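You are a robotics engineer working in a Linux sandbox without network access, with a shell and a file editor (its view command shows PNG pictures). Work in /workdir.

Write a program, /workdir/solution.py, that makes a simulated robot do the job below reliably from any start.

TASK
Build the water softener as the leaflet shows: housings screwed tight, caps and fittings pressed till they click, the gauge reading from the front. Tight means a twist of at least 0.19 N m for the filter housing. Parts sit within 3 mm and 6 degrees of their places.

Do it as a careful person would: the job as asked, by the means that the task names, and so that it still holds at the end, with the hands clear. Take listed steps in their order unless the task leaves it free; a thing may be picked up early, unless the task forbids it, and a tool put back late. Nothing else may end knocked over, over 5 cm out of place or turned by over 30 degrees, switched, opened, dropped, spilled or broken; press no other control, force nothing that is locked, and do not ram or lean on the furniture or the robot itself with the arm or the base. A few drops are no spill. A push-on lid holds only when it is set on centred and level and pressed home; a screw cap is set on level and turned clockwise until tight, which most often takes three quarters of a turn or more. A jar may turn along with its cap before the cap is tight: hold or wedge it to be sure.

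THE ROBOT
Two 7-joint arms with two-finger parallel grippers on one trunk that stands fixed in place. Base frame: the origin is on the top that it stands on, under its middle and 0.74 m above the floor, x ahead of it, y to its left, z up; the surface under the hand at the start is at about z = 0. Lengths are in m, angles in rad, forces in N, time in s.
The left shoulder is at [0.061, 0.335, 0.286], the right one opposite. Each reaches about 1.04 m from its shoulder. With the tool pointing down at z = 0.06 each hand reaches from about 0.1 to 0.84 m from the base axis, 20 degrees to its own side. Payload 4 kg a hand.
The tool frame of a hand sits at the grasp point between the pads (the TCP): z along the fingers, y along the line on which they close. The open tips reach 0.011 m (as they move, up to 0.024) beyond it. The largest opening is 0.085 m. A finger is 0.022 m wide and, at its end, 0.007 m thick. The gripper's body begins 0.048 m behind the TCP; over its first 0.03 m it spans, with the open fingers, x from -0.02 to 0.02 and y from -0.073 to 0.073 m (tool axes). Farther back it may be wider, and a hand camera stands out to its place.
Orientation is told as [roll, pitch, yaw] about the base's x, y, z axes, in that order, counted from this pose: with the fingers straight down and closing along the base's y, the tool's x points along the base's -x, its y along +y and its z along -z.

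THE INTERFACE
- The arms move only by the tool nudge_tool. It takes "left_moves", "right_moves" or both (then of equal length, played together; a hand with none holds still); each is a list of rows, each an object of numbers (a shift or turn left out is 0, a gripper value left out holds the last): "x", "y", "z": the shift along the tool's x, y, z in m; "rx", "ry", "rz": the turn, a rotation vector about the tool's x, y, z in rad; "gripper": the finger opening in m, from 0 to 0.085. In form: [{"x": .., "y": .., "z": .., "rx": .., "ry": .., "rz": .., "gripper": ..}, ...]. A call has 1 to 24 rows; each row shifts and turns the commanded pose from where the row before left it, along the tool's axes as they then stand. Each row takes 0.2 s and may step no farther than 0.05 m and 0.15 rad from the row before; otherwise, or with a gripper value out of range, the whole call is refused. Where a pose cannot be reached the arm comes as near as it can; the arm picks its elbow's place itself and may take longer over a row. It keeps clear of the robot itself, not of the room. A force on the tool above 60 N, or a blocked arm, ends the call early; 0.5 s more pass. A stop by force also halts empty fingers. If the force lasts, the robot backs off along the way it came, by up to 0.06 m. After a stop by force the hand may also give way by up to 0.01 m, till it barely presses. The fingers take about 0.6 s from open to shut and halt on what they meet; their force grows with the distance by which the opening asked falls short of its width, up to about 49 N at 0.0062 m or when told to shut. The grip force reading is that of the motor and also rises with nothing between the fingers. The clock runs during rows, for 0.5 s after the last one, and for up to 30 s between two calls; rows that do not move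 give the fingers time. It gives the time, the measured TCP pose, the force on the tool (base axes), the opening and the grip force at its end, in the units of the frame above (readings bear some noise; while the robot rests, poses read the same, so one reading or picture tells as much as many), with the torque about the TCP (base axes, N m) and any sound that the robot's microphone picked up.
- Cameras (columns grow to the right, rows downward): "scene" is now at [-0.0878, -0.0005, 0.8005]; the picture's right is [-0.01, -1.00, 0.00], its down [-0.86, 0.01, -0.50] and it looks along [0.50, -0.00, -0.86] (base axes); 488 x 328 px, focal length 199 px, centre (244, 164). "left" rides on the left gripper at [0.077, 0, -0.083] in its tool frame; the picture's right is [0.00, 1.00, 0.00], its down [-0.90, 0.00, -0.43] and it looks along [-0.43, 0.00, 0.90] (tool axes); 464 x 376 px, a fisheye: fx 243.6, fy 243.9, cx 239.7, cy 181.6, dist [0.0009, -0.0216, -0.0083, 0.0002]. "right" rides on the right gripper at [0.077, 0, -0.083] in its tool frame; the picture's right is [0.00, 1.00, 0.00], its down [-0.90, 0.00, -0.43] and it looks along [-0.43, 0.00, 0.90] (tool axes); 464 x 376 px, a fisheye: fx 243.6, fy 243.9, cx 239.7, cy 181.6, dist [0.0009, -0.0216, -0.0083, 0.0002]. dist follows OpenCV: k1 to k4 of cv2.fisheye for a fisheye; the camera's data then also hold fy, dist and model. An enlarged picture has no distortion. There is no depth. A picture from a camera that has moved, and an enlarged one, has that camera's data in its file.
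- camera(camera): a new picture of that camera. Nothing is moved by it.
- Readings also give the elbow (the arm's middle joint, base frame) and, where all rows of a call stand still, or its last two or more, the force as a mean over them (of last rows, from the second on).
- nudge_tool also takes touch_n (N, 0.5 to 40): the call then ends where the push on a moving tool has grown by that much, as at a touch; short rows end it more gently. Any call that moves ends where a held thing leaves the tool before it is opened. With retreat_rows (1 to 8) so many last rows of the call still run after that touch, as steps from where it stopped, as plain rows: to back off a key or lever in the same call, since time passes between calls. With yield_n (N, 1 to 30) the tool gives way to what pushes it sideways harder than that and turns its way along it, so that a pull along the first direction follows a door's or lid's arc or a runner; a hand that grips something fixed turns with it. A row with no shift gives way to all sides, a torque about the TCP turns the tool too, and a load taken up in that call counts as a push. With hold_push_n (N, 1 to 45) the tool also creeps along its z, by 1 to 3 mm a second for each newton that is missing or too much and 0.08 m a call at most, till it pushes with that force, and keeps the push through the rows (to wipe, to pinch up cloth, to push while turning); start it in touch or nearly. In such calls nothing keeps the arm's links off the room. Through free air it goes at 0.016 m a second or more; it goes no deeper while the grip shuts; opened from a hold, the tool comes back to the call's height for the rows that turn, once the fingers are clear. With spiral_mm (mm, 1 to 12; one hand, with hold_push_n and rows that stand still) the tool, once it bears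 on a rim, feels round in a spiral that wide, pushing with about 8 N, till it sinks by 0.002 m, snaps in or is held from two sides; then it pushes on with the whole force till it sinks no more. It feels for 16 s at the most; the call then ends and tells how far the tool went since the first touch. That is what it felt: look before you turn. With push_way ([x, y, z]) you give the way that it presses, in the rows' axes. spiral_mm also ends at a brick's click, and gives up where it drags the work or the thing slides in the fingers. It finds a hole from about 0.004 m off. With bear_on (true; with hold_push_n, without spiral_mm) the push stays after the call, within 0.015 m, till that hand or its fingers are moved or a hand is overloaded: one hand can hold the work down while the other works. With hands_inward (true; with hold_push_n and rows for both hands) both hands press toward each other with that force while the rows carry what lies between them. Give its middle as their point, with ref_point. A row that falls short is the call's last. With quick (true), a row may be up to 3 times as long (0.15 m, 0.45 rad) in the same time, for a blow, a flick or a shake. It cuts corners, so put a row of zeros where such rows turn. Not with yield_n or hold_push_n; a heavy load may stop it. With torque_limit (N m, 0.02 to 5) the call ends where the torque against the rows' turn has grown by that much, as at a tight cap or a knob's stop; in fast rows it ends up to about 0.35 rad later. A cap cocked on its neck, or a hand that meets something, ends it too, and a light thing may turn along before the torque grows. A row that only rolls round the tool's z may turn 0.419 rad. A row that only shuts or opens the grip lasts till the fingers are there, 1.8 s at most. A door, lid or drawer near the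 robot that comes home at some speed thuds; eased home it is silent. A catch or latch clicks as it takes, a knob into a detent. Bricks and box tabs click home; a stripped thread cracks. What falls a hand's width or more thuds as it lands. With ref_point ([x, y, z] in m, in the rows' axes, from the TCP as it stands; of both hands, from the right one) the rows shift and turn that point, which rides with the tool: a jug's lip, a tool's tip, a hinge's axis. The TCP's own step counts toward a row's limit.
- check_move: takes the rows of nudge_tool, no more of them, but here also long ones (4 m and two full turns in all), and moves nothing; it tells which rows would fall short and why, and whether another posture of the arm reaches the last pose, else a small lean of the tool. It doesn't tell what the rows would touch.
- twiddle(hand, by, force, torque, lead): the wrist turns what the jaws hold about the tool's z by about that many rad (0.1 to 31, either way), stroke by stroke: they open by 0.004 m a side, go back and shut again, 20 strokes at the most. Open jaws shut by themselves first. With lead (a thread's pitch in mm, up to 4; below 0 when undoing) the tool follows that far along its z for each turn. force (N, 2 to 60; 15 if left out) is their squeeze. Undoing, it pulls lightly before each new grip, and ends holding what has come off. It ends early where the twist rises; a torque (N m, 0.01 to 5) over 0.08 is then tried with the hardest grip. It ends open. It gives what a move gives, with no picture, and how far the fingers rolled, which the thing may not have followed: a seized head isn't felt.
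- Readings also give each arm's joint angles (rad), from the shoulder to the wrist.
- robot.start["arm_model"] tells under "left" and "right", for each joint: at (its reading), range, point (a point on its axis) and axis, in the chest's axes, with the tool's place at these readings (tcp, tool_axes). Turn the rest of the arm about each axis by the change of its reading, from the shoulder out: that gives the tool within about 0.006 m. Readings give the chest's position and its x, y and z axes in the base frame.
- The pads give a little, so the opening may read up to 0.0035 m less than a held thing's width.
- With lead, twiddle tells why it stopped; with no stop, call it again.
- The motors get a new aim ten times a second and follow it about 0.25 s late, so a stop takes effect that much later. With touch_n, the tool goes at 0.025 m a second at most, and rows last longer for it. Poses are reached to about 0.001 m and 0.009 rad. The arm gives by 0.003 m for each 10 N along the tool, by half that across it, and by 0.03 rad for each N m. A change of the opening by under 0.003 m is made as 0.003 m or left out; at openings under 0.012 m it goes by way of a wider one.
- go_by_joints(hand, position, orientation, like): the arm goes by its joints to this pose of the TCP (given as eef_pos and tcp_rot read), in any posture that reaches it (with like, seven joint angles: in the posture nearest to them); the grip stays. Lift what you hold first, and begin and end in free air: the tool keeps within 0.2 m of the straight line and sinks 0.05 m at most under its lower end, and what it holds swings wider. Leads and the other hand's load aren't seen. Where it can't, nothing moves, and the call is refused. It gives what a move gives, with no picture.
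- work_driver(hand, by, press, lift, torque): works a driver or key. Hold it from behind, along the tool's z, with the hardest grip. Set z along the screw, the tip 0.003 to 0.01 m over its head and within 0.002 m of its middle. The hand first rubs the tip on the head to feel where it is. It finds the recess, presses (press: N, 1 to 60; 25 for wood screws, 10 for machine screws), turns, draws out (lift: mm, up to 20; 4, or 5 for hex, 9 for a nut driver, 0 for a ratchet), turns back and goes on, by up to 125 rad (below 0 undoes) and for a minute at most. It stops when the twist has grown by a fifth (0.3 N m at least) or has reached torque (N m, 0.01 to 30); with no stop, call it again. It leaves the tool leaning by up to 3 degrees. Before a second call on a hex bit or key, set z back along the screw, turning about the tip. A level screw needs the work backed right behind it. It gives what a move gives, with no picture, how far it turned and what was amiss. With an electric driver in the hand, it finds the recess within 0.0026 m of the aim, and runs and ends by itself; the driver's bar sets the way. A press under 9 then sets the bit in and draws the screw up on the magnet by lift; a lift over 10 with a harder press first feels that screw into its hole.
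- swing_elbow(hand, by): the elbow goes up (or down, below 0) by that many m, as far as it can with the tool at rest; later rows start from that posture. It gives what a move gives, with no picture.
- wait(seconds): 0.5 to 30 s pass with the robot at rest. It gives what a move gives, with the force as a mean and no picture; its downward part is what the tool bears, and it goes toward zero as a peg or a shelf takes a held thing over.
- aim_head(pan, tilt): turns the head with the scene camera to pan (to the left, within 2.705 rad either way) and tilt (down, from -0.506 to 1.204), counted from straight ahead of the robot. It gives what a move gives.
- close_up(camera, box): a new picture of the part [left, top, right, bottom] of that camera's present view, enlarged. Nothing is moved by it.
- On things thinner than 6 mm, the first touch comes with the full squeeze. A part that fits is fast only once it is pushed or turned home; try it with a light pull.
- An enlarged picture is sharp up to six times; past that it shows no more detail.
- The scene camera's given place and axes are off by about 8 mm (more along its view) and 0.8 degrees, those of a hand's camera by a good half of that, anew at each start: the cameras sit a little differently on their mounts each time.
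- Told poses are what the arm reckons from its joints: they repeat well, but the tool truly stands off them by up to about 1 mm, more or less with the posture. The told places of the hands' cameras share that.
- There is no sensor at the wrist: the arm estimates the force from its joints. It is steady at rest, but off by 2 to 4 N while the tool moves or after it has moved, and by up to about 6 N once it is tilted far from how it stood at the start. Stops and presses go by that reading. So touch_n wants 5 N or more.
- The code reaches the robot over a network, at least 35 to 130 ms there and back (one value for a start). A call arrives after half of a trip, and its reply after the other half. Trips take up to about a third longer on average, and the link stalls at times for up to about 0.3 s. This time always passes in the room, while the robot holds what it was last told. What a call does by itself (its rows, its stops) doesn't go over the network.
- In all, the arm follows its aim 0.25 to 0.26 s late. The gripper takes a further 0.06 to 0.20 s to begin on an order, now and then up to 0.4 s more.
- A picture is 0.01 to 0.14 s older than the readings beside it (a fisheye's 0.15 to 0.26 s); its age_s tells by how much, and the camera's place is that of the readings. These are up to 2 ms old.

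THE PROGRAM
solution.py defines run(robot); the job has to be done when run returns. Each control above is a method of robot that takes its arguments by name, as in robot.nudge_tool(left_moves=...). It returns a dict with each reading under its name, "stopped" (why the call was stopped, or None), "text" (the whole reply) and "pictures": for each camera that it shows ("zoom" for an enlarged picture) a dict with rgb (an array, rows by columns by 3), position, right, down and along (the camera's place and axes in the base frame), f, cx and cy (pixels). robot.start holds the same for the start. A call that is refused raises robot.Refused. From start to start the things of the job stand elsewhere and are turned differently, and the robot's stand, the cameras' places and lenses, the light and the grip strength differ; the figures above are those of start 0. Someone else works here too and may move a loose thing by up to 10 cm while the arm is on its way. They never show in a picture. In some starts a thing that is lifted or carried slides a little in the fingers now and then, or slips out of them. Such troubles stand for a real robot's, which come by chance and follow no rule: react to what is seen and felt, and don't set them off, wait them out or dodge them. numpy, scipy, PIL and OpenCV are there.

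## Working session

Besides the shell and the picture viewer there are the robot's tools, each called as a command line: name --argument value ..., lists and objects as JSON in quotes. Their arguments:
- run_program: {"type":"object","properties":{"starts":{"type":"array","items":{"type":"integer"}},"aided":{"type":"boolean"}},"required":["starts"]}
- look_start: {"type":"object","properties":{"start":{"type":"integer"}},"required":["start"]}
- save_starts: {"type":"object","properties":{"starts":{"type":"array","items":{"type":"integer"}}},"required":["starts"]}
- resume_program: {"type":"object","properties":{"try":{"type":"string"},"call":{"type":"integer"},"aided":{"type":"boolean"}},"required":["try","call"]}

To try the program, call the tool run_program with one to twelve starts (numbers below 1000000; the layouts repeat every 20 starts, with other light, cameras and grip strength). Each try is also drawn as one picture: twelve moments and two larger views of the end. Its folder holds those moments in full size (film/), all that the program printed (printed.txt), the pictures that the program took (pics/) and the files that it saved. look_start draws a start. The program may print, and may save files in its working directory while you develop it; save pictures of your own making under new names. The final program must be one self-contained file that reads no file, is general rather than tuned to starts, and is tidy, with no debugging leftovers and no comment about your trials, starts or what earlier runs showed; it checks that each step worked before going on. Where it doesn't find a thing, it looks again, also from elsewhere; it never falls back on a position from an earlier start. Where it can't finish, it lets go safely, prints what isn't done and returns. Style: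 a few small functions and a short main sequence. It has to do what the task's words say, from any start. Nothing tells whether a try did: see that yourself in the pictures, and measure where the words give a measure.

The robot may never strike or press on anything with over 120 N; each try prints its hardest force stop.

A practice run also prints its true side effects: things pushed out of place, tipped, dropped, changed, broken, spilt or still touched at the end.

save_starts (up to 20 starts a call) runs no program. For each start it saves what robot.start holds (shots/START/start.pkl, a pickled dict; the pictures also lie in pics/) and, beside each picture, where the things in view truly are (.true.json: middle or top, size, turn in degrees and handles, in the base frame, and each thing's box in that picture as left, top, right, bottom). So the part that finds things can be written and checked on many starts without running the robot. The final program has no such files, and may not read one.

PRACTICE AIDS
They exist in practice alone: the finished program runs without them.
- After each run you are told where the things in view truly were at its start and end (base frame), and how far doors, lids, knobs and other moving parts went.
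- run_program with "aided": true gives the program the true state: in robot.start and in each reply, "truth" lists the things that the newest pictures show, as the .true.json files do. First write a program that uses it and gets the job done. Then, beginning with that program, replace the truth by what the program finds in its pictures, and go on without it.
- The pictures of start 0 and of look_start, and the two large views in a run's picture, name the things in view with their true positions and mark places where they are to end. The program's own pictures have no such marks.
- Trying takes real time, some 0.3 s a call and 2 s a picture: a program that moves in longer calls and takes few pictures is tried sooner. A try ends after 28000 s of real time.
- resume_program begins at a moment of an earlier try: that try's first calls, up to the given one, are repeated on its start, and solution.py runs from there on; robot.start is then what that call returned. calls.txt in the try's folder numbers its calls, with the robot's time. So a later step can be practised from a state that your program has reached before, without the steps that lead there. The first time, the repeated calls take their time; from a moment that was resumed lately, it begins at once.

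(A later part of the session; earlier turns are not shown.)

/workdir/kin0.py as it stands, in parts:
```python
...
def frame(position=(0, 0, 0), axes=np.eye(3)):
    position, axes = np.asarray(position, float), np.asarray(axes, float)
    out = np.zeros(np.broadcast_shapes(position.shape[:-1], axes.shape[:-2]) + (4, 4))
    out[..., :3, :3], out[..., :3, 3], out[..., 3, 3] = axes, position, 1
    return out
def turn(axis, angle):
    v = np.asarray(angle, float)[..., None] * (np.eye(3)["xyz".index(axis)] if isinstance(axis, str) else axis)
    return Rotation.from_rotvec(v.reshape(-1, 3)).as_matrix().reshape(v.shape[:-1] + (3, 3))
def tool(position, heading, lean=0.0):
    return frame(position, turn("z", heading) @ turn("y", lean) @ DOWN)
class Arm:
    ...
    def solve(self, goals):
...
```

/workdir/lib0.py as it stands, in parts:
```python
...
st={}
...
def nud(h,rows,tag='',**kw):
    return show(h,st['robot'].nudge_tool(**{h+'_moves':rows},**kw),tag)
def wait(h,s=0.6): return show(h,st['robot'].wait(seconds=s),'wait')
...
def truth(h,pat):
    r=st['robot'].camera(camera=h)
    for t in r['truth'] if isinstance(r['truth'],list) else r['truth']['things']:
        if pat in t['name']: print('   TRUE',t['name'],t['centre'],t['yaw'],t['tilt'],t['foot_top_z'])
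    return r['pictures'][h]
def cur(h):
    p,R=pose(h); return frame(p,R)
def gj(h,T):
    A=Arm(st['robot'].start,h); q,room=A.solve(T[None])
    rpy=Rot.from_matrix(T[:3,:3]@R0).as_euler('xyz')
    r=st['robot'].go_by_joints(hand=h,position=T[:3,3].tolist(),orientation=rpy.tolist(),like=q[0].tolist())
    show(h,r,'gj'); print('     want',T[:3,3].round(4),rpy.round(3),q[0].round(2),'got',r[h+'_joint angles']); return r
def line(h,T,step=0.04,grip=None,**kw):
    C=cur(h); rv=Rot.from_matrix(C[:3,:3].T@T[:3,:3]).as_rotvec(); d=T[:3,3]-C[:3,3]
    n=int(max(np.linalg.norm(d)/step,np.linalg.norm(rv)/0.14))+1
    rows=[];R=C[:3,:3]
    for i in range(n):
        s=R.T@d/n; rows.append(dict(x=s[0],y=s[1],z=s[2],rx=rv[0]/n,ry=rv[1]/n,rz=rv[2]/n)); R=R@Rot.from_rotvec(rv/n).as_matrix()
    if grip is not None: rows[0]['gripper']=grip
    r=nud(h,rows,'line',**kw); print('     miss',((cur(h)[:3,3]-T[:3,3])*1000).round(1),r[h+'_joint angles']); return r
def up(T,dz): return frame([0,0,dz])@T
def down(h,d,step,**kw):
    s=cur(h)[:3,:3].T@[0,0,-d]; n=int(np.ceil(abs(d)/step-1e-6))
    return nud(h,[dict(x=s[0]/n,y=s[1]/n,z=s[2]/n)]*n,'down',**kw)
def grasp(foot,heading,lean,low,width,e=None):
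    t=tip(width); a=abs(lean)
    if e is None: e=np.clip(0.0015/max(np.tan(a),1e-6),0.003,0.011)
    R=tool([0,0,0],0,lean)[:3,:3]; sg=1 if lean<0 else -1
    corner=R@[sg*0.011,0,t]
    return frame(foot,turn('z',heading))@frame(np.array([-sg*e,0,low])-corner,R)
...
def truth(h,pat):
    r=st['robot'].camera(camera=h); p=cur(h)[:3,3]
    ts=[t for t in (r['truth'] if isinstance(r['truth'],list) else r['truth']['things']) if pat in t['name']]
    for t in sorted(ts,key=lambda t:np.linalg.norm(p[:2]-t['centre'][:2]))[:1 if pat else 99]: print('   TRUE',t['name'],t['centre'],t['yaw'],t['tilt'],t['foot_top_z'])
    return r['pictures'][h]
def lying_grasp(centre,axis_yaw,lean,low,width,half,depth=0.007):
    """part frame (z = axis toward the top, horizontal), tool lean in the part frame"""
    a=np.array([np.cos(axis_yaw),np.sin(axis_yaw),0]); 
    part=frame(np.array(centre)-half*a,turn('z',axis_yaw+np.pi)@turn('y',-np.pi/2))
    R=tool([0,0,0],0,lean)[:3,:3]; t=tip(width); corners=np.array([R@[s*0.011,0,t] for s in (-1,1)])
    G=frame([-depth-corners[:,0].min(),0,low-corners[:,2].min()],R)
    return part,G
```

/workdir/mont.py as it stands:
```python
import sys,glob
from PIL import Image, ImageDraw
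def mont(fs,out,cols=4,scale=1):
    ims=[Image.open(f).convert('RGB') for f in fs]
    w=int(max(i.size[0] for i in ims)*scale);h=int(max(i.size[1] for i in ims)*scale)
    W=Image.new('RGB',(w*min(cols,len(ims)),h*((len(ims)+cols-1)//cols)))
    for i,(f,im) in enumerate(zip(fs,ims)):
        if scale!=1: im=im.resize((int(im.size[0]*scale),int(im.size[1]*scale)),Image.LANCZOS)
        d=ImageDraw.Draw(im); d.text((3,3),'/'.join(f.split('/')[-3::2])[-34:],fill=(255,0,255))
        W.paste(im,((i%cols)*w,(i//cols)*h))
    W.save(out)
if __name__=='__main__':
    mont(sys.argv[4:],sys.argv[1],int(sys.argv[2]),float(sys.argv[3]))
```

```bash
cd /workdir && cat runs/010_start1/printed.txt | cut -c1-260; cat runs/009_start1/calls.txt | tail -30 | cut -c1-200
```

```text
line 111.6 [0.3726, 0.2396, 0.1409] [0.0, 0.002, -2.763] F [-1.1, 1.4, 0.2] M [-0.43, -0.26, 0.05] w 0.0715 0.1 |  {}
     miss [-0.6 -0.1 -0.1] [1.176, 0.963, 0.297, 0.867, -0.25, 1.337, -0.565]
line 112.4 [0.3735, 0.2397, 0.141] [-0.001, 0.002, -2.754] F [-1.4, 0.9, -0.3] M [-0.31, -0.39, 0.07] w 0.0715 0.1 |  {}
     miss [0.3 0.  0. ] [1.175, 0.965, 0.295, 0.862, -0.248, 1.339, -0.559]
free 113.2 [0.3736, 0.2398, 0.1413] [-0.002, -0.004, -2.784] F [-1.4, 1.4, -0.1] M [-0.24, -0.44, 0.01] w 0.0715 0.0 |  {}
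free 114.0 [0.3734, 0.2399, 0.1414] [-0.002, -0.002, -2.817] F [-1.7, 1.7, 0.2] M [-0.37, -0.39, 0.05] w 0.0715 0.1 |  {}
grip 115.6 [0.3736, 0.2396, 0.1414] [0.0, -0.002, -2.817] F [-1.7, 1.7, 0.0] M [-0.26, -0.46, 0.14] w 0.0576 44.0 |  {}
turn 116.8 [0.3736, 0.2396, 0.1414] [0.0, -0.002, -2.847] F [-1.9, 1.5, 0.0] M [-0.42, -0.43, 0.24] w 0.0576 43.5 |  {}
turn 118.0 [0.3736, 0.2396, 0.1414] [0.0, -0.002, -2.872] F [-1.8, 1.1, 0.1] M [-0.16, -0.25, 0.22] w 0.0576 43.5 |  {}
turn 119.2 [0.3736, 0.2395, 0.1414] [0.0, -0.002, -2.904] F [-2.2, 1.1, 0.6] M [-0.19, -0.39, 0.05] w 0.0576 43.3 |  {}
turn 120.3 [0.3736, 0.2395, 0.1413] [0.0, -0.002, -2.934] F [-2.5, 0.4, 0.3] M [-0.38, -0.5, 0.08] w 0.0576 43.7 |  {}
   TRUE filter housing [0.373, 0.24, 0.094] -27.0 0 [0.038, 0.149]
turn 121.6 [0.3736, 0.2395, 0.1413] [0.0, -0.002, -2.963] F [-2.8, 0.0, 0.3] M [-0.16, -0.63, 0.14] w 0.0576 43.4 |  {}
turn 122.8 [0.3736, 0.2395, 0.1413] [0.0, -0.002, -2.993] F [-2.5, -0.1, 0.5] M [-0.12, -0.44, 0.15] w 0.0576 43.6 |  {}
turn 123.9 [0.3736, 0.2395, 0.1413] [0.0, -0.002, -3.025] F [-2.3, -0.3, 0.5] M [-0.12, -0.42, 0.1] w 0.0576 43.8 |  {}
turn 125.1 [0.3736, 0.2395, 0.1413] [0.0, -0.002, -3.054] F [-2.1, -0.1, 0.9] M [-0.09, -0.38, 0.08] w 0.0576 43.7 |  {}
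   TRUE filter housing [0.373, 0.24, 0.094] -33.0 0 [0.038, 0.149]
   TRUE softener base [0.345, 0.15, 0.043] -90.0 0 [0.0, 0.086]
open 126.4 [0.3736, 0.2395, 0.1412] [0.0, -0.002, -3.054] F [-2.1, -0.1, 0.8] M [-0.08, -0.38, 0.06] w 0.0851 0.0 |  {}
line 127.6 [0.3733, 0.2394, 0.2318] [-0.002, 0.0, -3.054] F [-1.5, 1.5, -0.4] M [-0.39, -0.42, 0.07] w 0.0851 0.1 |  {}
     miss [-0.3 -0.1  0.6] [1.166, 0.927, 0.349, 0.654, -0.278, 1.59, -0.871]
ROLL [1.166, 0.927, 0.349, 0.654, -0.278, 1.59, -0.871]
 130.3 [0.3734, 0.2401, 0.2316] [0.002, -0.002, -0.653] F [-2.1, 1.5, -0.8] M [-0.41, -0.33, 0.09] w 0.0851 0.1 |  {}
[0.908, 0.984, -0.614, 0.623, 0.503, 1.621, 1.239]
[[ 0.674  0.629 -0.387  0.229]
 [ 0.546 -0.777 -0.313  0.045]
 [-0.498  0.    -0.867  0.028]
 [ 0.     0.     0.     1.   ]]
gj 135.5 [0.2292, 0.0447, 0.1277] [0.002, -0.517, -2.464] F [-1.4, 3.5, 0.2] M [-0.53, -0.37, 0.14] w 0.0851 0.0 |  {}
     want [0.2293 0.0449 0.1277] [ 0.    -0.521 -2.461] [ 1.02  0.79 -0.    1.41 -0.17  1.44 -0.28] got [1.0, 0.791, -0.035, 1.414, -0.147, 1.431, -0.295]
line 136.9 [0.2285, 0.0445, 0.0478] [0.003, -0.524, -2.463] F [-2.3, 1.8, 0.4] M [-0.36, -0.43, 0.03] w 0.0405 0.1 |  {}
     miss [-0.8 -0.4  0.1] [1.014, 0.918, -0.012, 1.452, -0.164, 1.272, -0.257]
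   TRUE outlet nipple [0.227, 0.043, 0.009] 39.0 90 [0.0, 0.017]
line 137.8 [0.2296, 0.0456, 0.0279] [-0.007, -0.52, -2.457] F [-1.9, 2.8, 0.0] M [-0.32, -0.37, 0.34] w 0.0405 0.1 |  {}
     miss [0.3 0.7 0.2] [1.007, 0.953, -0.017, 1.456, -0.166, 1.232, -0.243]
grip 139.5 [0.2296, 0.0456, 0.028] [-0.007, -0.52, -2.457] F [-2.0, 2.8, 0.1] M [-0.32, -0.38, 0.34] w 0.0167 25.7 |  {}
line 140.7 [0.2295, 0.0443, 0.1073] [0.003, -0.522, -2.461] F [-1.1, 0.7, 0.4] M [-0.15, -0.29, 0.11] w 0.0167 26.0 |  {}
     miss [ 0.2 -0.6 -0.4] [1.009, 0.824, -0.021, 1.422, -0.154, 1.395, -0.279]
   TRUE outlet nipple [0.227, 0.042, 0.088] 111.0 90 [0.079, 0.096]
Traceback (most recent call last):
  File "solution.py", line 146, in run
    gj(h,up(P,0.06)); truth(h,'outlet'); line(h,up(P,0.006)); down(h,0.012,0.002,touch_n=6); truth(h,'outlet')
    ~~^^^^^^^^^^^^^^
  File "solution.py", line 92, in gj
    r=st['robot'].go_by_joints(hand=h,position=T[:3,3].tolist(),orientation=rpy.tolist(),like=q[0].tolist())
Refused: it found no way there; nothing moved
44 60.3 s nudge_tool
45 60.3 s camera
46 64.1 s nudge_tool
47 64.1 s camera
48 66.1 s nudge_tool
49 67.2 s nudge_tool
50 67.3 s camera
51 70.7 s go_by_joints
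52 73.0 s go_by_joints
53 73.9 s nudge_tool
54 74.0 s camera
55 74.8 s nudge_tool
56 76.5 s nudge_tool
57 78.2 s nudge_tool
58 82.0 s go_by_joints
59 82.1 s camera
60 83.3 s nudge_tool
61 83.5 s camera
62 84.4 s nudge_tool
63 86.7 s nudge_tool
64 86.7 s camera
65 109.3 s twiddle
66 109.4 s camera
67 109.5 s camera
68 149.5 s twiddle
69 149.5 s camera
70 149.6 s camera
71 150.6 s nudge_tool
72 151.5 s nudge_tool
73 151.7 s camera
```

View /workdir/start0/pics/000_scene.png

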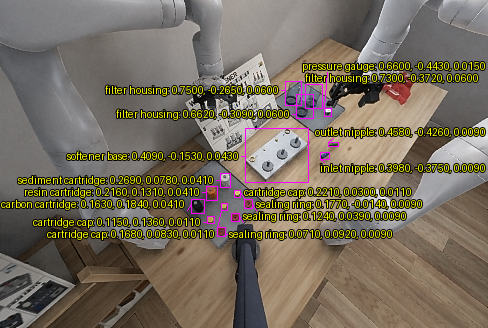

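```bash
cd /workdir && python mont.py tmp/a.png 4 1 $(for i in 0 1 2 3 4 5 6 7 8 9 10 11 12 13 14 15 16 17 18 19; do echo shots/$i/pics/000_scene.png; done)
```

```text
(no output)
```

View /workdir/tmp/a.png

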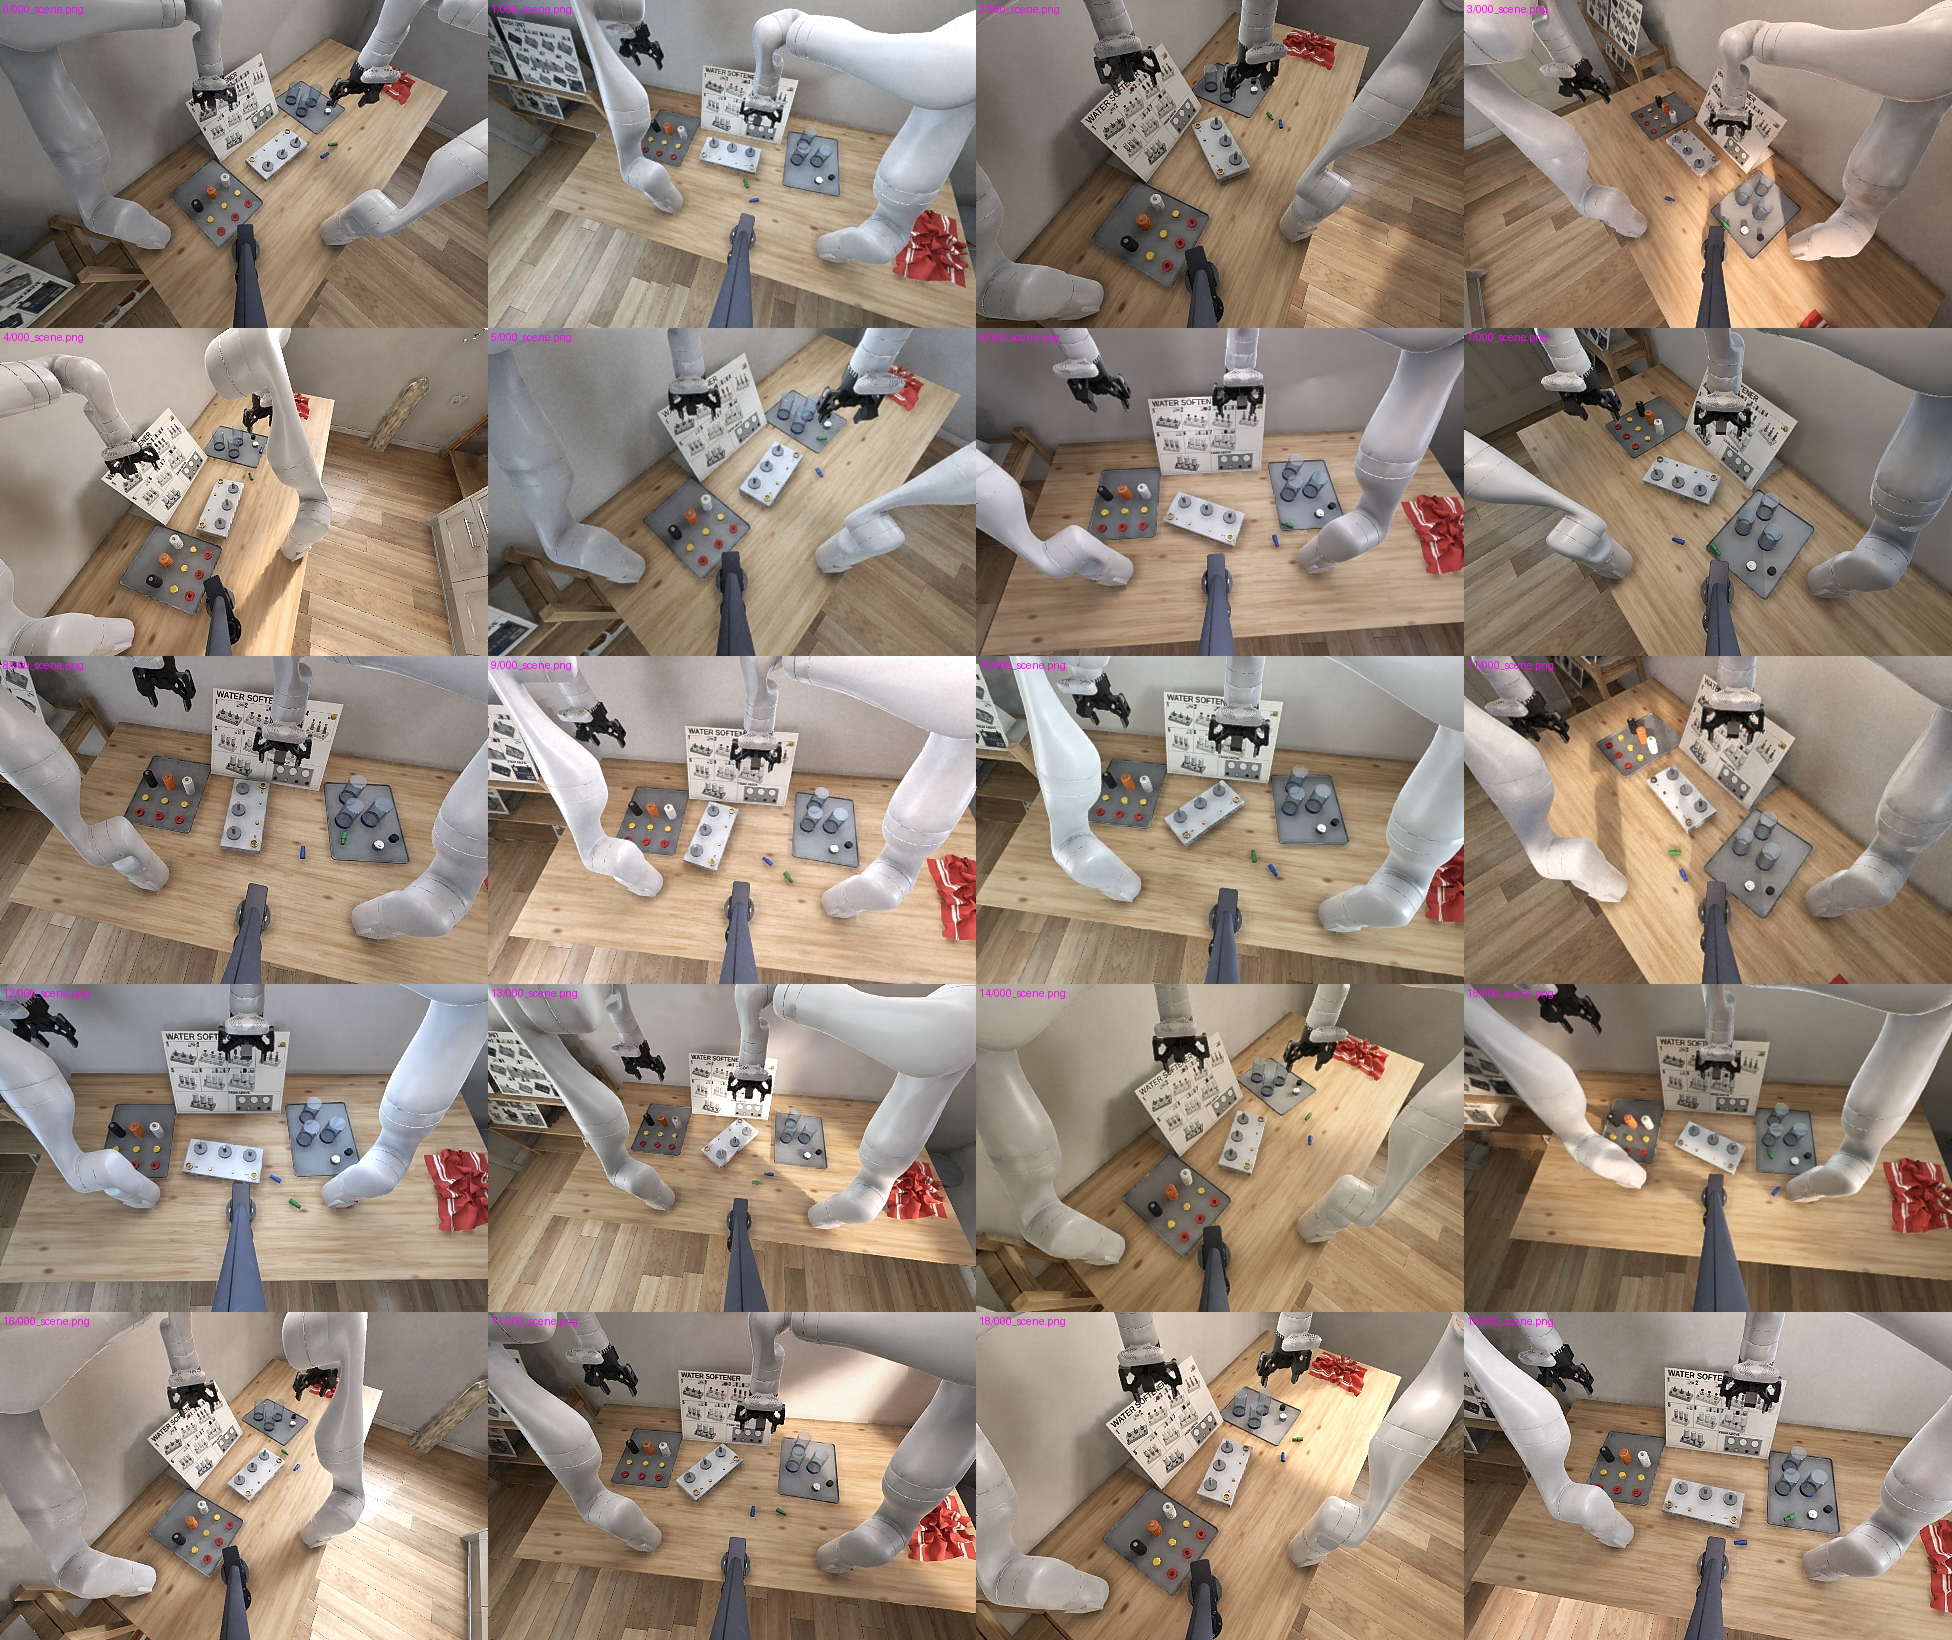

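```bash
cd /workdir && cat kin0.py lib0.py > solution.py && cat >> solution.py <<'EOF'
def run(robot):
    st['r']=robot.start; st['robot']=robot
    st['r']=robot.wait(seconds=0.5)
    h='right'
    T=tool([0.3732,0.2397,0.137],-2.76)
    line(h,T); line(h,T)
    for i in range(2): nud(h,[dict(rz=0.03)],'free'); 
    for i in range(3): wait(h,2)
    nud(h,[dict(gripper=0.0)],'grip'); wait(h,2)
    for i in range(8): nud(h,[dict(rz=0.02)],'turn'); wait(h,1); truth(h,'housing') if i%4==3 else 0
    truth(h,'base')
    nud(h,[dict(gripper=0.085)],'open'); wait(h,1); line(h,up(cur(h),0.09))
    print('ROLL',st['r'][h+'_joint angles']); nud(h,[dict(rz=-0.4)]*6); print(st['r'][h+'_joint angles'])
    # nipple: green, axis toward the barbs at 39 deg
    part,G=lying_grasp([0.227,0.043,0.0085],np.radians(39),1.05,0.003,0.017,0.0215)
    T=part@G
    gj(h,up(T,0.1)); line(h,up(T,0.02),grip=0.04); c=truth(h,'outlet'); line(h,T)
    nud(h,[dict(gripper=0.012)],'grip'); line(h,up(T,0.08)); truth(h,'outlet')
    P=frame([0.20,0.05,0],turn('z',np.radians(39)+np.pi))@G
    print(Arm(robot.start,h).solve(P[None]))
    line(h,up(P,0.08)); truth(h,'outlet'); line(h,up(P,0.006)); down(h,0.012,0.002,touch_n=6); truth(h,'outlet')
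    nud(h,[dict(gripper=0.04)],'open'); line(h,up(P,0.07)); truth(h,'outlet')
    G=grasp([0.20,0.05,0],0,0,0.013,0.017)
    line(h,up(grasp([0.20,0.05,0],np.radians(39)+np.pi,0,0.013,0.017),0.07))
    gj(h,up(G,0.07)); r=robot.camera(camera=h); t=[t for t in r['truth'] if 'outlet' in t['name']][0]
    G=grasp([*t['centre'][:2],0],0,0,0.013,0.017); line(h,up(G,0.02)); line(h,G); nud(h,[dict(gripper=0.0)],'grip'); line(h,up(G,0.09))
    P=grasp([0.302,0.035,0.043],0,0,0.013,0.017)
    gj(h,up(P,0.03)); line(h,up(P,0.004)); truth(h,'outlet')
    down(h,0.016,0.002,touch_n=6); truth(h,'outlet')
    down(h,0.018,0.001,touch_n=40); truth(h,'outlet')
    nud(h,[dict(gripper=0.04)],'open'); line(h,up(P,0.1)); truth(h,'outlet')
    for name,xy,w,pin in (('gauge',[0.328,-0.267],0.032,[0.302,0.19]),('knob',[0.362,-0.323],0.026,[0.302,0.11])):
        G=grasp([*xy,0.004],0.05,0,0.006,w); line(h,up(cur(h),0.03),grip=0.055)
        gj(h,up(G,0.13)); line(h,up(G,0.03)); truth(h,name); line(h,G); nud(h,[dict(gripper=0.0)],'grip'); line(h,up(G,0.13))
        P=grasp([*pin,0.043],0,0,0.006,w)
        gj(h,up(P,0.08)); line(h,up(P,0.004)); truth(h,name)
        down(h,0.016,0.002,touch_n=6); truth(h,name)
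        down(h,0.018,0.001,touch_n=40); truth(h,name)
        nud(h,[dict(gripper=0.055)],'open'); line(h,up(P,0.1)); truth(h,name)
EOF
```

```text
(no output)
```

resume_program --try "009_start1" --call 73 --aided true

```text
start 1: the program ran to its end; ended at 316 s after 99 calls; force stops 0; side effects: none; picture: runs/011_start1/film.png
truly, at the start (base frame, m): softener base middle [0.345, 0.15, 0.043], turned -90.0 degrees; sealing ring middle [0.265, 0.415, 0.009], turned -90.0 degrees; sediment cartridge middle [0.395, 0.415, 0.041], turned -90.0 degrees; sealing ring middle [0.265, 0.49, 0.009], turned -90.0 degrees; resin cartridge middle [0.395, 0.49, 0.041], turned -90.0 degrees; sealing ring middle [0.265, 0.565, 0.009], turned -90.0 degrees; carbon cartridge middle [0.395, 0.565, 0.041], turned -90.0 degrees; cartridge cap middle [0.327, 0.415, 0.011], turned -90.0 degrees; filter housing middle [0.412, -0.162, 0.06], turned -87.0 degrees; cartridge cap middle [0.327, 0.49, 0.011], turned -90.0 degrees; filter housing middle [0.428, -0.253, 0.06], turned -87.0 degrees; cartridge cap middle [0.327, 0.565, 0.011], turned -90.0 degrees; filter housing middle [0.509, -0.181, 0.06], turned -87.0 degrees; inlet nipple middle [0.161, -0.01, 0.009], turned 118.0 degrees; outlet nipple middle [0.227, 0.043, 0.009], turned 39.0 degrees; pressure gauge middle [0.328, -0.267, 0.015], turned -87.0 degrees
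truly, at the end (base frame, m): softener base middle [0.344, 0.15, 0.043], turned -91.0 degrees; sealing ring middle [0.374, 0.24, 0.051], turned -149.0 degrees; sediment cartridge middle [0.374, 0.239, 0.092], turned -150.0 degrees; sealing ring middle [0.265, 0.49, 0.009], turned -90.0 degrees; resin cartridge middle [0.395, 0.49, 0.041], turned -90.0 degrees; sealing ring middle [0.265, 0.565, 0.009], turned -90.0 degrees; carbon cartridge middle [0.395, 0.565, 0.041], turned -90.0 degrees; cartridge cap middle [0.374, 0.239, 0.128], turned -155.0 degrees; filter housing middle [0.374, 0.24, 0.09], turned -21.0 degrees; cartridge cap middle [0.327, 0.49, 0.011], turned -90.0 degrees; filter housing middle [0.428, -0.253, 0.06], turned -87.0 degrees; cartridge cap middle [0.327, 0.565, 0.011], turned -90.0 degrees; filter housing middle [0.509, -0.181, 0.06], turned -87.0 degrees; inlet nipple middle [0.175, -0.083, 0.009], turned -74.0 degrees; outlet nipple middle [0.166, 0.038, 0.009], turned -73.0 degrees; pressure gauge middle [0.302, 0.191, 0.045], turned -89.0 degrees
8.7 [0.3026, 0.1891, 0.1558] [0.003, -0.002, 0.005] F [-1.8, 0.7, 0.1] M [-0.23, -0.44, 0.01] w 0.0548 0.0 |  {}
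     miss [  0.6  -0.9 -16.3] [1.089, 0.75, -0.084, 1.248, 0.063, 1.143, 1.972]
   TRUE pressure gauge [0.302, 0.191, 0.045] -89.0 0 [0.034, 0.056]
line 269.6 [0.3021, 0.189, 0.1855] [0.003, -0.002, 0.005] F [-1.6, 0.9, -0.3] M [-0.26, -0.38, 0.13] w 0.0548 0.0 |  {}
     miss [-0.5 -0.1 -0.3] [1.086, 0.719, -0.093, 1.204, 0.065, 1.216, 1.97]
gj 285.6 [0.3622, -0.3225, 0.1635] [-0.004, -0.002, 0.052] F [-0.5, 1.1, -0.2] M [-0.2, -0.23, 0.03] w 0.0548 0.1 |  {}
     want [ 0.362  -0.323   0.1636] [0.   0.   0.05] [ 0.02  0.2  -0.    2.17 -0.    0.77 -3.11] got [0.176, 0.195, 0.176, 2.176, -0.044, 0.771, -3.06]
line 286.9 [0.361, -0.3239, 0.0637] [0.005, 0.005, 0.045] F [-0.9, 0.3, 0.1] M [-0.14, -0.28, 0.13] w 0.0548 0.0 |  {}
     miss [-1.  -0.9  0.1] [0.234, 0.459, 0.29, 2.309, -0.33, 0.415, -2.766]
line 287.8 [0.363, -0.3224, 0.0334] [-0.002, -0.005, 0.052] F [-1.4, 0.5, 1.3] M [-0.41, -0.4, 0.09] w 0.0548 0.1 |  {}
     miss [ 1.   0.6 -0.2] [0.213, 0.548, 0.253, 2.335, -0.457, 0.297, -2.646]
grip 289.0 [0.3629, -0.3225, 0.0337] [-0.002, -0.005, 0.052] F [-1.5, 0.5, 1.3] M [-0.35, -0.43, 0.08] w 0.026 44.0 |  {}
line 290.4 [0.362, -0.3231, 0.1638] [0.0, 0.0, 0.053] F [-1.7, 0.4, -0.7] M [-0.05, -0.43, 0.16] w 0.026 43.5 |  {}
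     miss [ 0.  -0.1  0.2] [0.487, 0.208, 0.552, 2.187, -0.155, 0.784, -2.923]
gj 305.5 [0.3017, 0.1098, 0.1527] [0.0, -0.004, -0.005] F [-0.1, 0.2, -0.3] M [-0.14, -0.22, 0.09] w 0.0253 43.8 |  {}
     want [0.302  0.11   0.1526] [0. 0. 0.] [ 1.07  0.6  -0.    1.54  0.    1.    2.07] got [1.028, 0.602, -0.061, 1.546, 0.045, 0.993, 2.033]
line 306.4 [0.3018, 0.1106, 0.0762] [0.0, 0.004, 0.005] F [-0.4, 0.4, -0.2] M [-0.13, -0.03, 0.13] w 0.0253 43.0 |  {}
     miss [-0.2  0.6 -0.4] [1.035, 0.719, -0.047, 1.616, 0.038, 0.81, 2.049]
down 308.2 [0.3017, 0.1107, 0.0704] [-0.002, 0.005, 0.003] F [-1.4, -0.1, 1.2] M [-0.09, -0.39, 0.22] w 0.0253 44.1 | stopped in row 6 (right hand): TOUCH {}
down 312.4 [0.3017, 0.1109, 0.0643] [0.002, 0.004, 0.005] F [-6.0, -4.6, 24.1] M [-0.24, -0.24, 0.04] w 0.0253 43.8 |  {}
open 314.5 [0.3017, 0.1106, 0.0645] [-0.002, 0.005, 0.003] F [-1.1, 0.6, 0.2] M [-0.16, -0.29, 0.1] w 0.0552 0.1 |  {}
line 315.7 [0.3021, 0.1086, 0.1604] [0.002, 0.002, 0.003] F [0.1, 0.3, -1.6] M [-0.24, -0.17, -0.14] w 0.0552 0.1 |  {}
     miss [  0.1  -1.4 -12.2] [1.005, 0.593, -0.089, 1.534, 0.054, 1.016, 2.035]
```

```bash
cd /workdir; cat runs/011_start1/printed.txt | cut -c1-230 | grep -v "miss\|want"
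```

```text
line 154.0 [0.3733, 0.2401, 0.1364] [0.006, 0.0, -2.758] F [-2.2, -0.3, 0.2] M [-0.23, -0.39, 0.05] w 0.0851 0.0 |  {}
line 154.8 [0.3729, 0.2399, 0.1374] [-0.005, 0.002, -2.758] F [-2.4, -0.5, -0.3] M [0.02, -0.51, 0.12] w 0.0851 0.0 |  {}
free 155.6 [0.3728, 0.2399, 0.1372] [-0.005, 0.002, -2.791] F [-1.4, -0.4, -0.4] M [0.01, -0.28, -0.02] w 0.0851 0.0 |  {}
free 156.3 [0.3727, 0.24, 0.1372] [-0.005, 0.002, -2.824] F [-1.1, 0.1, -0.1] M [-0.04, -0.26, 0.03] w 0.0851 0.0 |  {}
wait 158.9 [0.3729, 0.2399, 0.1372] [-0.005, 0.002, -2.824] F [-1.0, 0.1, -0.1] M [-0.04, -0.24, 0.02] w 0.0851 0.0 |  {}
wait 161.4 [0.3729, 0.2399, 0.1372] [-0.005, 0.002, -2.824] F [-1.0, 0.1, -0.1] M [-0.03, -0.24, 0.03] w 0.0851 0.0 |  {}
wait 164.0 [0.3729, 0.2399, 0.1372] [-0.005, 0.002, -2.824] F [-1.1, 0.2, -0.1] M [-0.05, -0.26, 0.04] w 0.0851 0.1 |  {}
grip 165.7 [0.373, 0.2397, 0.1373] [-0.005, 0.002, -2.824] F [-1.1, 0.0, 0.0] M [-0.02, -0.19, 0.11] w 0.0572 43.6 |  {}
wait 168.2 [0.373, 0.2397, 0.1373] [-0.005, 0.002, -2.824] F [-1.1, -0.1, 0.0] M [0.0, -0.19, 0.1] w 0.0572 43.0 |  {}
turn 169.0 [0.373, 0.2397, 0.1373] [-0.005, 0.002, -2.831] F [-1.0, -0.2, -0.1] M [-0.12, -0.2, 0.37] w 0.0572 43.5 |  {}
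wait 170.6 [0.373, 0.2397, 0.1374] [-0.005, 0.002, -2.831] F [-1.1, -0.1, 0.0] M [-0.09, -0.21, 0.38] w 0.0572 43.3 |  {}
turn 171.3 [0.373, 0.2397, 0.1373] [-0.005, 0.002, -2.852] F [-1.3, -0.1, -0.1] M [-0.1, -0.43, 0.34] w 0.0572 43.5 |  {}
wait 172.9 [0.373, 0.2397, 0.1374] [-0.005, 0.002, -2.852] F [-1.3, -0.1, 0.0] M [-0.07, -0.42, 0.34] w 0.0572 43.2 |  {}
turn 173.7 [0.373, 0.2397, 0.1374] [-0.005, 0.002, -2.871] F [-1.2, 0.0, -0.2] M [-0.12, -0.37, 0.35] w 0.0572 43.1 |  {}
wait 175.2 [0.373, 0.2397, 0.1374] [-0.005, 0.002, -2.871] F [-1.3, 0.0, -0.2] M [-0.13, -0.37, 0.34] w 0.0572 43.3 |  {}
turn 176.0 [0.373, 0.2397, 0.1374] [-0.005, 0.002, -2.88] F [-0.9, 0.1, 0.3] M [-0.11, -0.42, 0.86] w 0.0572 43.6 |  {}
wait 177.5 [0.373, 0.2397, 0.1374] [-0.005, 0.002, -2.88] F [-1.0, 0.2, 0.3] M [-0.13, -0.46, 0.85] w 0.0572 43.5 |  {}
   TRUE filter housing [0.373, 0.24, 0.09] -20.0 0 [0.035, 0.146]
turn 178.3 [0.373, 0.2397, 0.1374] [-0.005, 0.003, -2.881] F [-0.8, -0.2, 0.2] M [-0.13, -0.49, 1.34] w 0.0572 43.1 |  {}
wait 180.1 [0.373, 0.2397, 0.1374] [-0.005, 0.003, -2.883] F [-0.8, -0.3, 0.2] M [-0.11, -0.52, 1.39] w 0.0572 43.0 |  {}
turn 181.0 [0.3727, 0.2396, 0.1374] [-0.003, 0.0, -2.909] F [-2.3, -0.4, 0.5] M [-0.32, -0.64, 1.26] w 0.0568 43.4 |  {}
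wait 182.6 [0.3727, 0.2396, 0.1374] [-0.002, -0.002, -2.909] F [-3.3, -0.5, 0.6] M [-0.36, -0.67, 1.25] w 0.0568 42.8 |  {}
turn 183.3 [0.3727, 0.2396, 0.1374] [-0.002, 0.0, -2.913] F [-1.8, 0.1, 0.4] M [-0.35, -0.56, 1.65] w 0.0568 43.4 |  {}
wait 184.9 [0.3727, 0.2396, 0.1374] [-0.002, 0.0, -2.913] F [-1.2, 0.2, 0.4] M [-0.35, -0.6, 1.64] w 0.0568 43.3 |  {}
turn 185.7 [0.3731, 0.2394, 0.1374] [-0.002, 0.002, -2.936] F [-0.4, -0.7, 0.0] M [-0.25, -0.61, 1.54] w 0.0568 43.4 |  {}
wait 187.4 [0.3731, 0.2394, 0.1374] [-0.002, 0.002, -2.936] F [0.3, -1.1, -0.1] M [-0.25, -0.61, 1.5] w 0.0568 43.3 |  {}
   TRUE filter housing [0.374, 0.24, 0.09] -21.0 0 [0.035, 0.146]
   TRUE softener base [0.344, 0.15, 0.043] -91.0 0 [0.0, 0.086]
open 188.7 [0.3725, 0.2399, 0.1374] [-0.005, 0.002, -2.986] F [-0.8, 0.7, -1.2] M [-0.3, -0.34, 0.12] w 0.0851 0.0 |  {}
wait 190.3 [0.3726, 0.2398, 0.1372] [-0.003, 0.002, -2.986] F [-0.8, 0.7, -1.1] M [-0.3, -0.34, 0.12] w 0.0851 0.1 |  {}
line 191.4 [0.3736, 0.2397, 0.2278] [-0.005, 0.002, -2.986] F [-0.9, 1.5, -1.9] M [-0.21, -0.3, -0.08] w 0.0851 0.1 |  {}
ROLL [1.115, 0.918, 0.166, 0.668, -0.133, 1.559, -0.857]
 194.3 [0.3735, 0.2396, 0.2271] [0.004, 0.004, -0.581] F [-0.4, 1.1, -0.9] M [-0.34, -0.22, 0.32] w 0.0851 0.0 |  {}
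[0.873, 1.0, -0.731, 0.648, 0.595, 1.618, 1.271]
gj 199.5 [0.2294, 0.0447, 0.1279] [0.002, -0.52, -2.461] F [-1.5, 1.5, -0.1] M [-0.43, -0.34, 0.2] w 0.0851 0.0 |  {}
line 200.7 [0.2289, 0.0448, 0.0473] [0.004, -0.524, -2.461] F [-1.9, 1.7, 1.4] M [-0.28, -0.4, 0.25] w 0.0396 0.1 |  {}
   TRUE outlet nipple [0.227, 0.043, 0.009] 39.0 90 [0.0, 0.017]
line 201.5 [0.2292, 0.0455, 0.0276] [-0.007, -0.518, -2.457] F [-1.5, 2.4, 0.7] M [-0.34, -0.3, 0.21] w 0.0396 0.1 |  {}
grip 202.7 [0.2289, 0.0455, 0.0277] [-0.007, -0.518, -2.456] F [-1.6, 2.2, 1.1] M [-0.31, -0.31, 0.19] w 0.0167 25.7 |  {}
line 203.9 [0.229, 0.0446, 0.1084] [0.0, -0.518, -2.467] F [-0.8, 2.2, -0.7] M [-0.32, -0.25, 0.14] w 0.0167 25.6 |  {}
   TRUE outlet nipple [0.227, 0.043, 0.089] 126.0 90 [0.081, 0.098]
(array([[1.968349  , 1.19880892, 0.        , 2.5382598 , 2.09334671,
        1.29106994, 2.54674758]]), array([[ 1.085981  ,  1.00030108,  3.05433   , -0.0075298 ,  0.96098329,
         0.75097006,  0.50758242]]))
line 210.1 [0.1921, 0.0403, 0.1054] [0.0, 0.811, -2.464] F [-0.9, 0.1, -0.1] M [-0.19, -0.46, 0.1] w 0.0167 25.5 |  {'right hand out of reach, approached as far as the arm can': 'row 11 (row 11: joint 4 at its end (1 is at the sho
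   TRUE outlet nipple [0.206, 0.052, 0.098] -142.0 14 [0.075, 0.121]
line 211.8 [0.1908, 0.0417, 0.0956] [0.005, 0.836, -2.461] F [-1.2, 0.1, 1.4] M [-0.22, -0.17, 0.06] w 0.0167 26.0 |  {'right hand out of reach, approached as far as the arm can': 'row 1 (row 1: joint 4, 6 at its end (1 is at the 
down 213.6 [0.1907, 0.0425, 0.0839] [0.003, 0.836, -2.461] F [-1.2, -0.2, 0.4] M [-0.23, -0.41, 0.22] w 0.0167 25.5 |  {}
   TRUE outlet nipple [0.205, 0.054, 0.077] -142.0 12 [0.054, 0.099]
open 214.6 [0.1906, 0.0424, 0.0838] [0.005, 0.836, -2.461] F [-1.2, -0.2, 0.4] M [-0.22, -0.41, 0.22] w 0.0396 0.0 |  {}
line 215.4 [0.1904, 0.043, 0.0845] [0.012, 0.85, -2.461] F [-1.4, -0.4, -0.5] M [0.06, -0.77, 0.03] w 0.0396 0.1 |  {'right hand out of reach, approached as far as the arm can': 'row 1 (row 1: joint 4, 6 at its end (1 is at the sh
   TRUE outlet nipple [0.166, 0.036, 0.009] -52.0 90 [-0.002, 0.019]
line 217.4 [0.1992, 0.05, 0.1072] [-0.007, -0.004, -2.457] F [0.2, 1.4, -0.6] M [-0.35, -0.04, 0.03] w 0.0396 0.1 |  {}
gj 228.6 [0.2, 0.05, 0.1069] [-0.003, -0.002, 0.0] F [-2.0, 0.1, -0.2] M [-0.14, -0.56, 0.06] w 0.0396 0.0 |  {}
line 229.6 [0.1655, 0.0359, 0.0567] [0.002, 0.002, 0.0] F [-2.2, 0.3, -0.3] M [-0.35, -0.49, 0.09] w 0.0396 0.0 |  {}
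line 230.4 [0.1669, 0.0356, 0.037] [0.002, 0.003, -0.002] F [-1.2, 0.3, 0.8] M [-0.42, -0.34, 0.05] w 0.0396 0.0 |  {}
grip 231.6 [0.1664, 0.0369, 0.0402] [0.005, 0.002, -0.002] F [-3.1, -0.2, 6.8] M [-0.26, -0.68, 0.1] w 0.0 33.4 |  {}
line 232.5 [0.1659, 0.0356, 0.0961] [-0.001, 0.0, -0.002] F [-1.9, 0.6, -1.1] M [-0.23, -0.35, 0.1] w 0.0 35.2 | stopped in row 3 (right hand): the held thing left the tool; the commanded pose is now the measured one {}
gj 234.1 [0.3019, 0.0352, 0.1096] [-0.001, 0.002, -0.002] F [-1.2, 0.4, -0.7] M [-0.25, -0.37, 0.08] w 0.0 35.3 |  {}
line 234.9 [0.3016, 0.0345, 0.0843] [-0.003, 0.0, -0.002] F [-2.3, 0.7, -0.7] M [-0.25, -0.55, 0.06] w 0.0 35.4 |  {}
   TRUE outlet nipple [0.166, 0.038, 0.009] -73.0 90 [-0.001, 0.018]
down 237.1 [0.3025, 0.0351, 0.0678] [-0.001, 0.0, -0.002] F [-1.7, 0.7, 0.6] M [-0.07, -0.34, 0.11] w 0.0 35.5 |  {}
   TRUE outlet nipple [0.166, 0.038, 0.009] -73.0 90 [-0.001, 0.018]
down 241.4 [0.3025, 0.0352, 0.0665] [0.0, -0.007, -0.002] F [-7.2, -8.9, 35.5] M [-0.39, -0.34, 0.05] w 0.0 34.0 |  {}
   TRUE outlet nipple [0.166, 0.038, 0.009] -73.0 90 [-0.001, 0.018]
open 243.1 [0.3022, 0.0351, 0.0664] [-0.002, -0.007, -0.002] F [-1.1, -0.3, -0.3] M [-0.02, -0.31, 0.09] w 0.04 0.0 |  {}
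line 244.3 [0.3019, 0.0343, 0.1641] [0.005, 0.004, 0.007] F [-1.8, 0.4, -0.7] M [-0.15, -0.37, -0.13] w 0.04 0.0 |  {}
   TRUE outlet nipple [0.166, 0.038, 0.009] -73.0 90 [-0.001, 0.018]
line 245.6 [0.3026, 0.0337, 0.1934] [0.005, 0.004, 0.007] F [-1.7, 0.9, 0.1] M [-0.16, -0.43, 0.04] w 0.0548 0.1 |  {}
gj 248.7 [0.3277, -0.2672, 0.163] [0.002, 0.002, 0.047] F [-0.5, 0.7, 0.0] M [-0.34, -0.15, 0.06] w 0.0548 0.1 |  {}
line 249.8 [0.3277, -0.2665, 0.0629] [0.002, 0.0, 0.057] F [-2.5, 0.8, -0.8] M [-0.4, -0.53, 0.24] w 0.0548 0.1 |  {}
   TRUE pressure gauge [0.328, -0.267, 0.015] -87.0 0 [0.004, 0.026]
line 250.7 [0.3289, -0.2678, 0.033] [-0.007, -0.002, 0.049] F [-1.9, 0.4, 0.7] M [-0.06, -0.46, 0.06] w 0.0548 0.1 |  {}
grip 251.8 [0.3288, -0.2678, 0.0333] [-0.007, -0.002, 0.049] F [-1.3, 0.5, 0.1] M [-0.21, -0.42, 0.08] w 0.0319 43.8 |  {}
line 253.3 [0.3278, -0.2672, 0.164] [0.0, 0.0, 0.049] F [-1.1, -0.2, -0.9] M [-0.02, -0.2, 0.07] w 0.0319 44.5 |  {}
gj 257.1 [0.3018, 0.1901, 0.1518] [-0.002, 0.0, -0.002] F [-1.8, -0.8, -0.1] M [0.16, -0.51, 0.07] w 0.0319 43.8 |  {}
line 258.1 [0.3029, 0.1904, 0.0763] [0.0, 0.0, -0.002] F [-1.6, 0.2, -0.3] M [-0.24, -0.36, 0.03] w 0.0319 43.8 |  {}
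   TRUE pressure gauge [0.302, 0.191, 0.059] -89.0 0 [0.048, 0.07]
down 260.7 [0.3024, 0.1908, 0.0637] [-0.002, 0.0, -0.002] F [-0.9, 0.4, 1.3] M [-0.26, -0.32, 0.2] w 0.0319 43.7 | stopped in row 8 (right hand): TOUCH {}
   TRUE pressure gauge [0.302, 0.191, 0.046] -89.0 0 [0.035, 0.057]
down 264.9 [0.3024, 0.1908, 0.0615] [0.002, -0.001, -0.002] F [-5.4, -8.2, 26.9] M [-0.42, -0.35, 0.08] w 0.0319 43.5 |  {'heard': 'snap'}
   TRUE pressure gauge [0.302, 0.191, 0.045] -89.0 0 [0.034, 0.056]
open 266.8 [0.3024, 0.1909, 0.0614] [0.0, 0.0, -0.002] F [-1.1, 0.3, 0.2] M [-0.25, -0.45, 0.1] w 0.0548 0.2 |  {}
line 268.7 [0.3026, 0.1891, 0.1558] [0.003, -0.002, 0.005] F [-1.8, 0.7, 0.1] M [-0.23, -0.44, 0.01] w 0.0548 0.0 |  {}
   TRUE pressure gauge [0.302, 0.191, 0.045] -89.0 0 [0.034, 0.056]
line 269.6 [0.3021, 0.189, 0.1855] [0.003, -0.002, 0.005] F [-1.6, 0.9, -0.3] M [-0.26, -0.38, 0.13] w 0.0548 0.0 |  {}
gj 285.6 [0.3622, -0.3225, 0.1635] [-0.004, -0.002, 0.052] F [-0.5, 1.1, -0.2] M [-0.2, -0.23, 0.03] w 0.0548 0.1 |  {}
line 286.9 [0.361, -0.3239, 0.0637] [0.005, 0.005, 0.045] F [-0.9, 0.3, 0.1] M [-0.14, -0.28, 0.13] w 0.0548 0.0 |  {}
line 287.8 [0.363, -0.3224, 0.0334] [-0.002, -0.005, 0.052] F [-1.4, 0.5, 1.3] M [-0.41, -0.4, 0.09] w 0.0548 0.1 |  {}
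grip 289.0 [0.3629, -0.3225, 0.0337] [-0.002, -0.005, 0.052] F [-1.5, 0.5, 1.3] M [-0.35, -0.43, 0.08] w 0.026 44.0 |  {}
line 290.4 [0.362, -0.3231, 0.1638] [0.0, 0.0, 0.053] F [-1.7, 0.4, -0.7] M [-0.05, -0.43, 0.16] w 0.026 43.5 |  {}
gj 305.5 [0.3017, 0.1098, 0.1527] [0.0, -0.004, -0.005] F [-0.1, 0.2, -0.3] M [-0.14, -0.22, 0.09] w 0.0253 43.8 |  {}
line 306.4 [0.3018, 0.1106, 0.0762] [0.0, 0.004, 0.005] F [-0.4, 0.4, -0.2] M [-0.13, -0.03, 0.13] w 0.0253 43.0 |  {}
down 308.2 [0.3017, 0.1107, 0.0704] [-0.002, 0.005, 0.003] F [-1.4, -0.1, 1.2] M [-0.09, -0.39, 0.22] w 0.0253 44.1 | stopped in row 6 (right hand): TOUCH {}
down 312.4 [0.3017, 0.1109, 0.0643] [0.002, 0.004, 0.005] F [-6.0, -4.6, 24.1] M [-0.24, -0.24, 0.04] w 0.0253 43.8 |  {}
open 314.5 [0.3017, 0.1106, 0.0645] [-0.002, 0.005, 0.003] F [-1.1, 0.6, 0.2] M [-0.16, -0.29, 0.1] w 0.0552 0.1 |  {}
line 315.7 [0.3021, 0.1086, 0.1604] [0.002, 0.002, 0.003] F [0.1, 0.3, -1.6] M [-0.24, -0.17, -0.14] w 0.0552 0.1 |  {}
```

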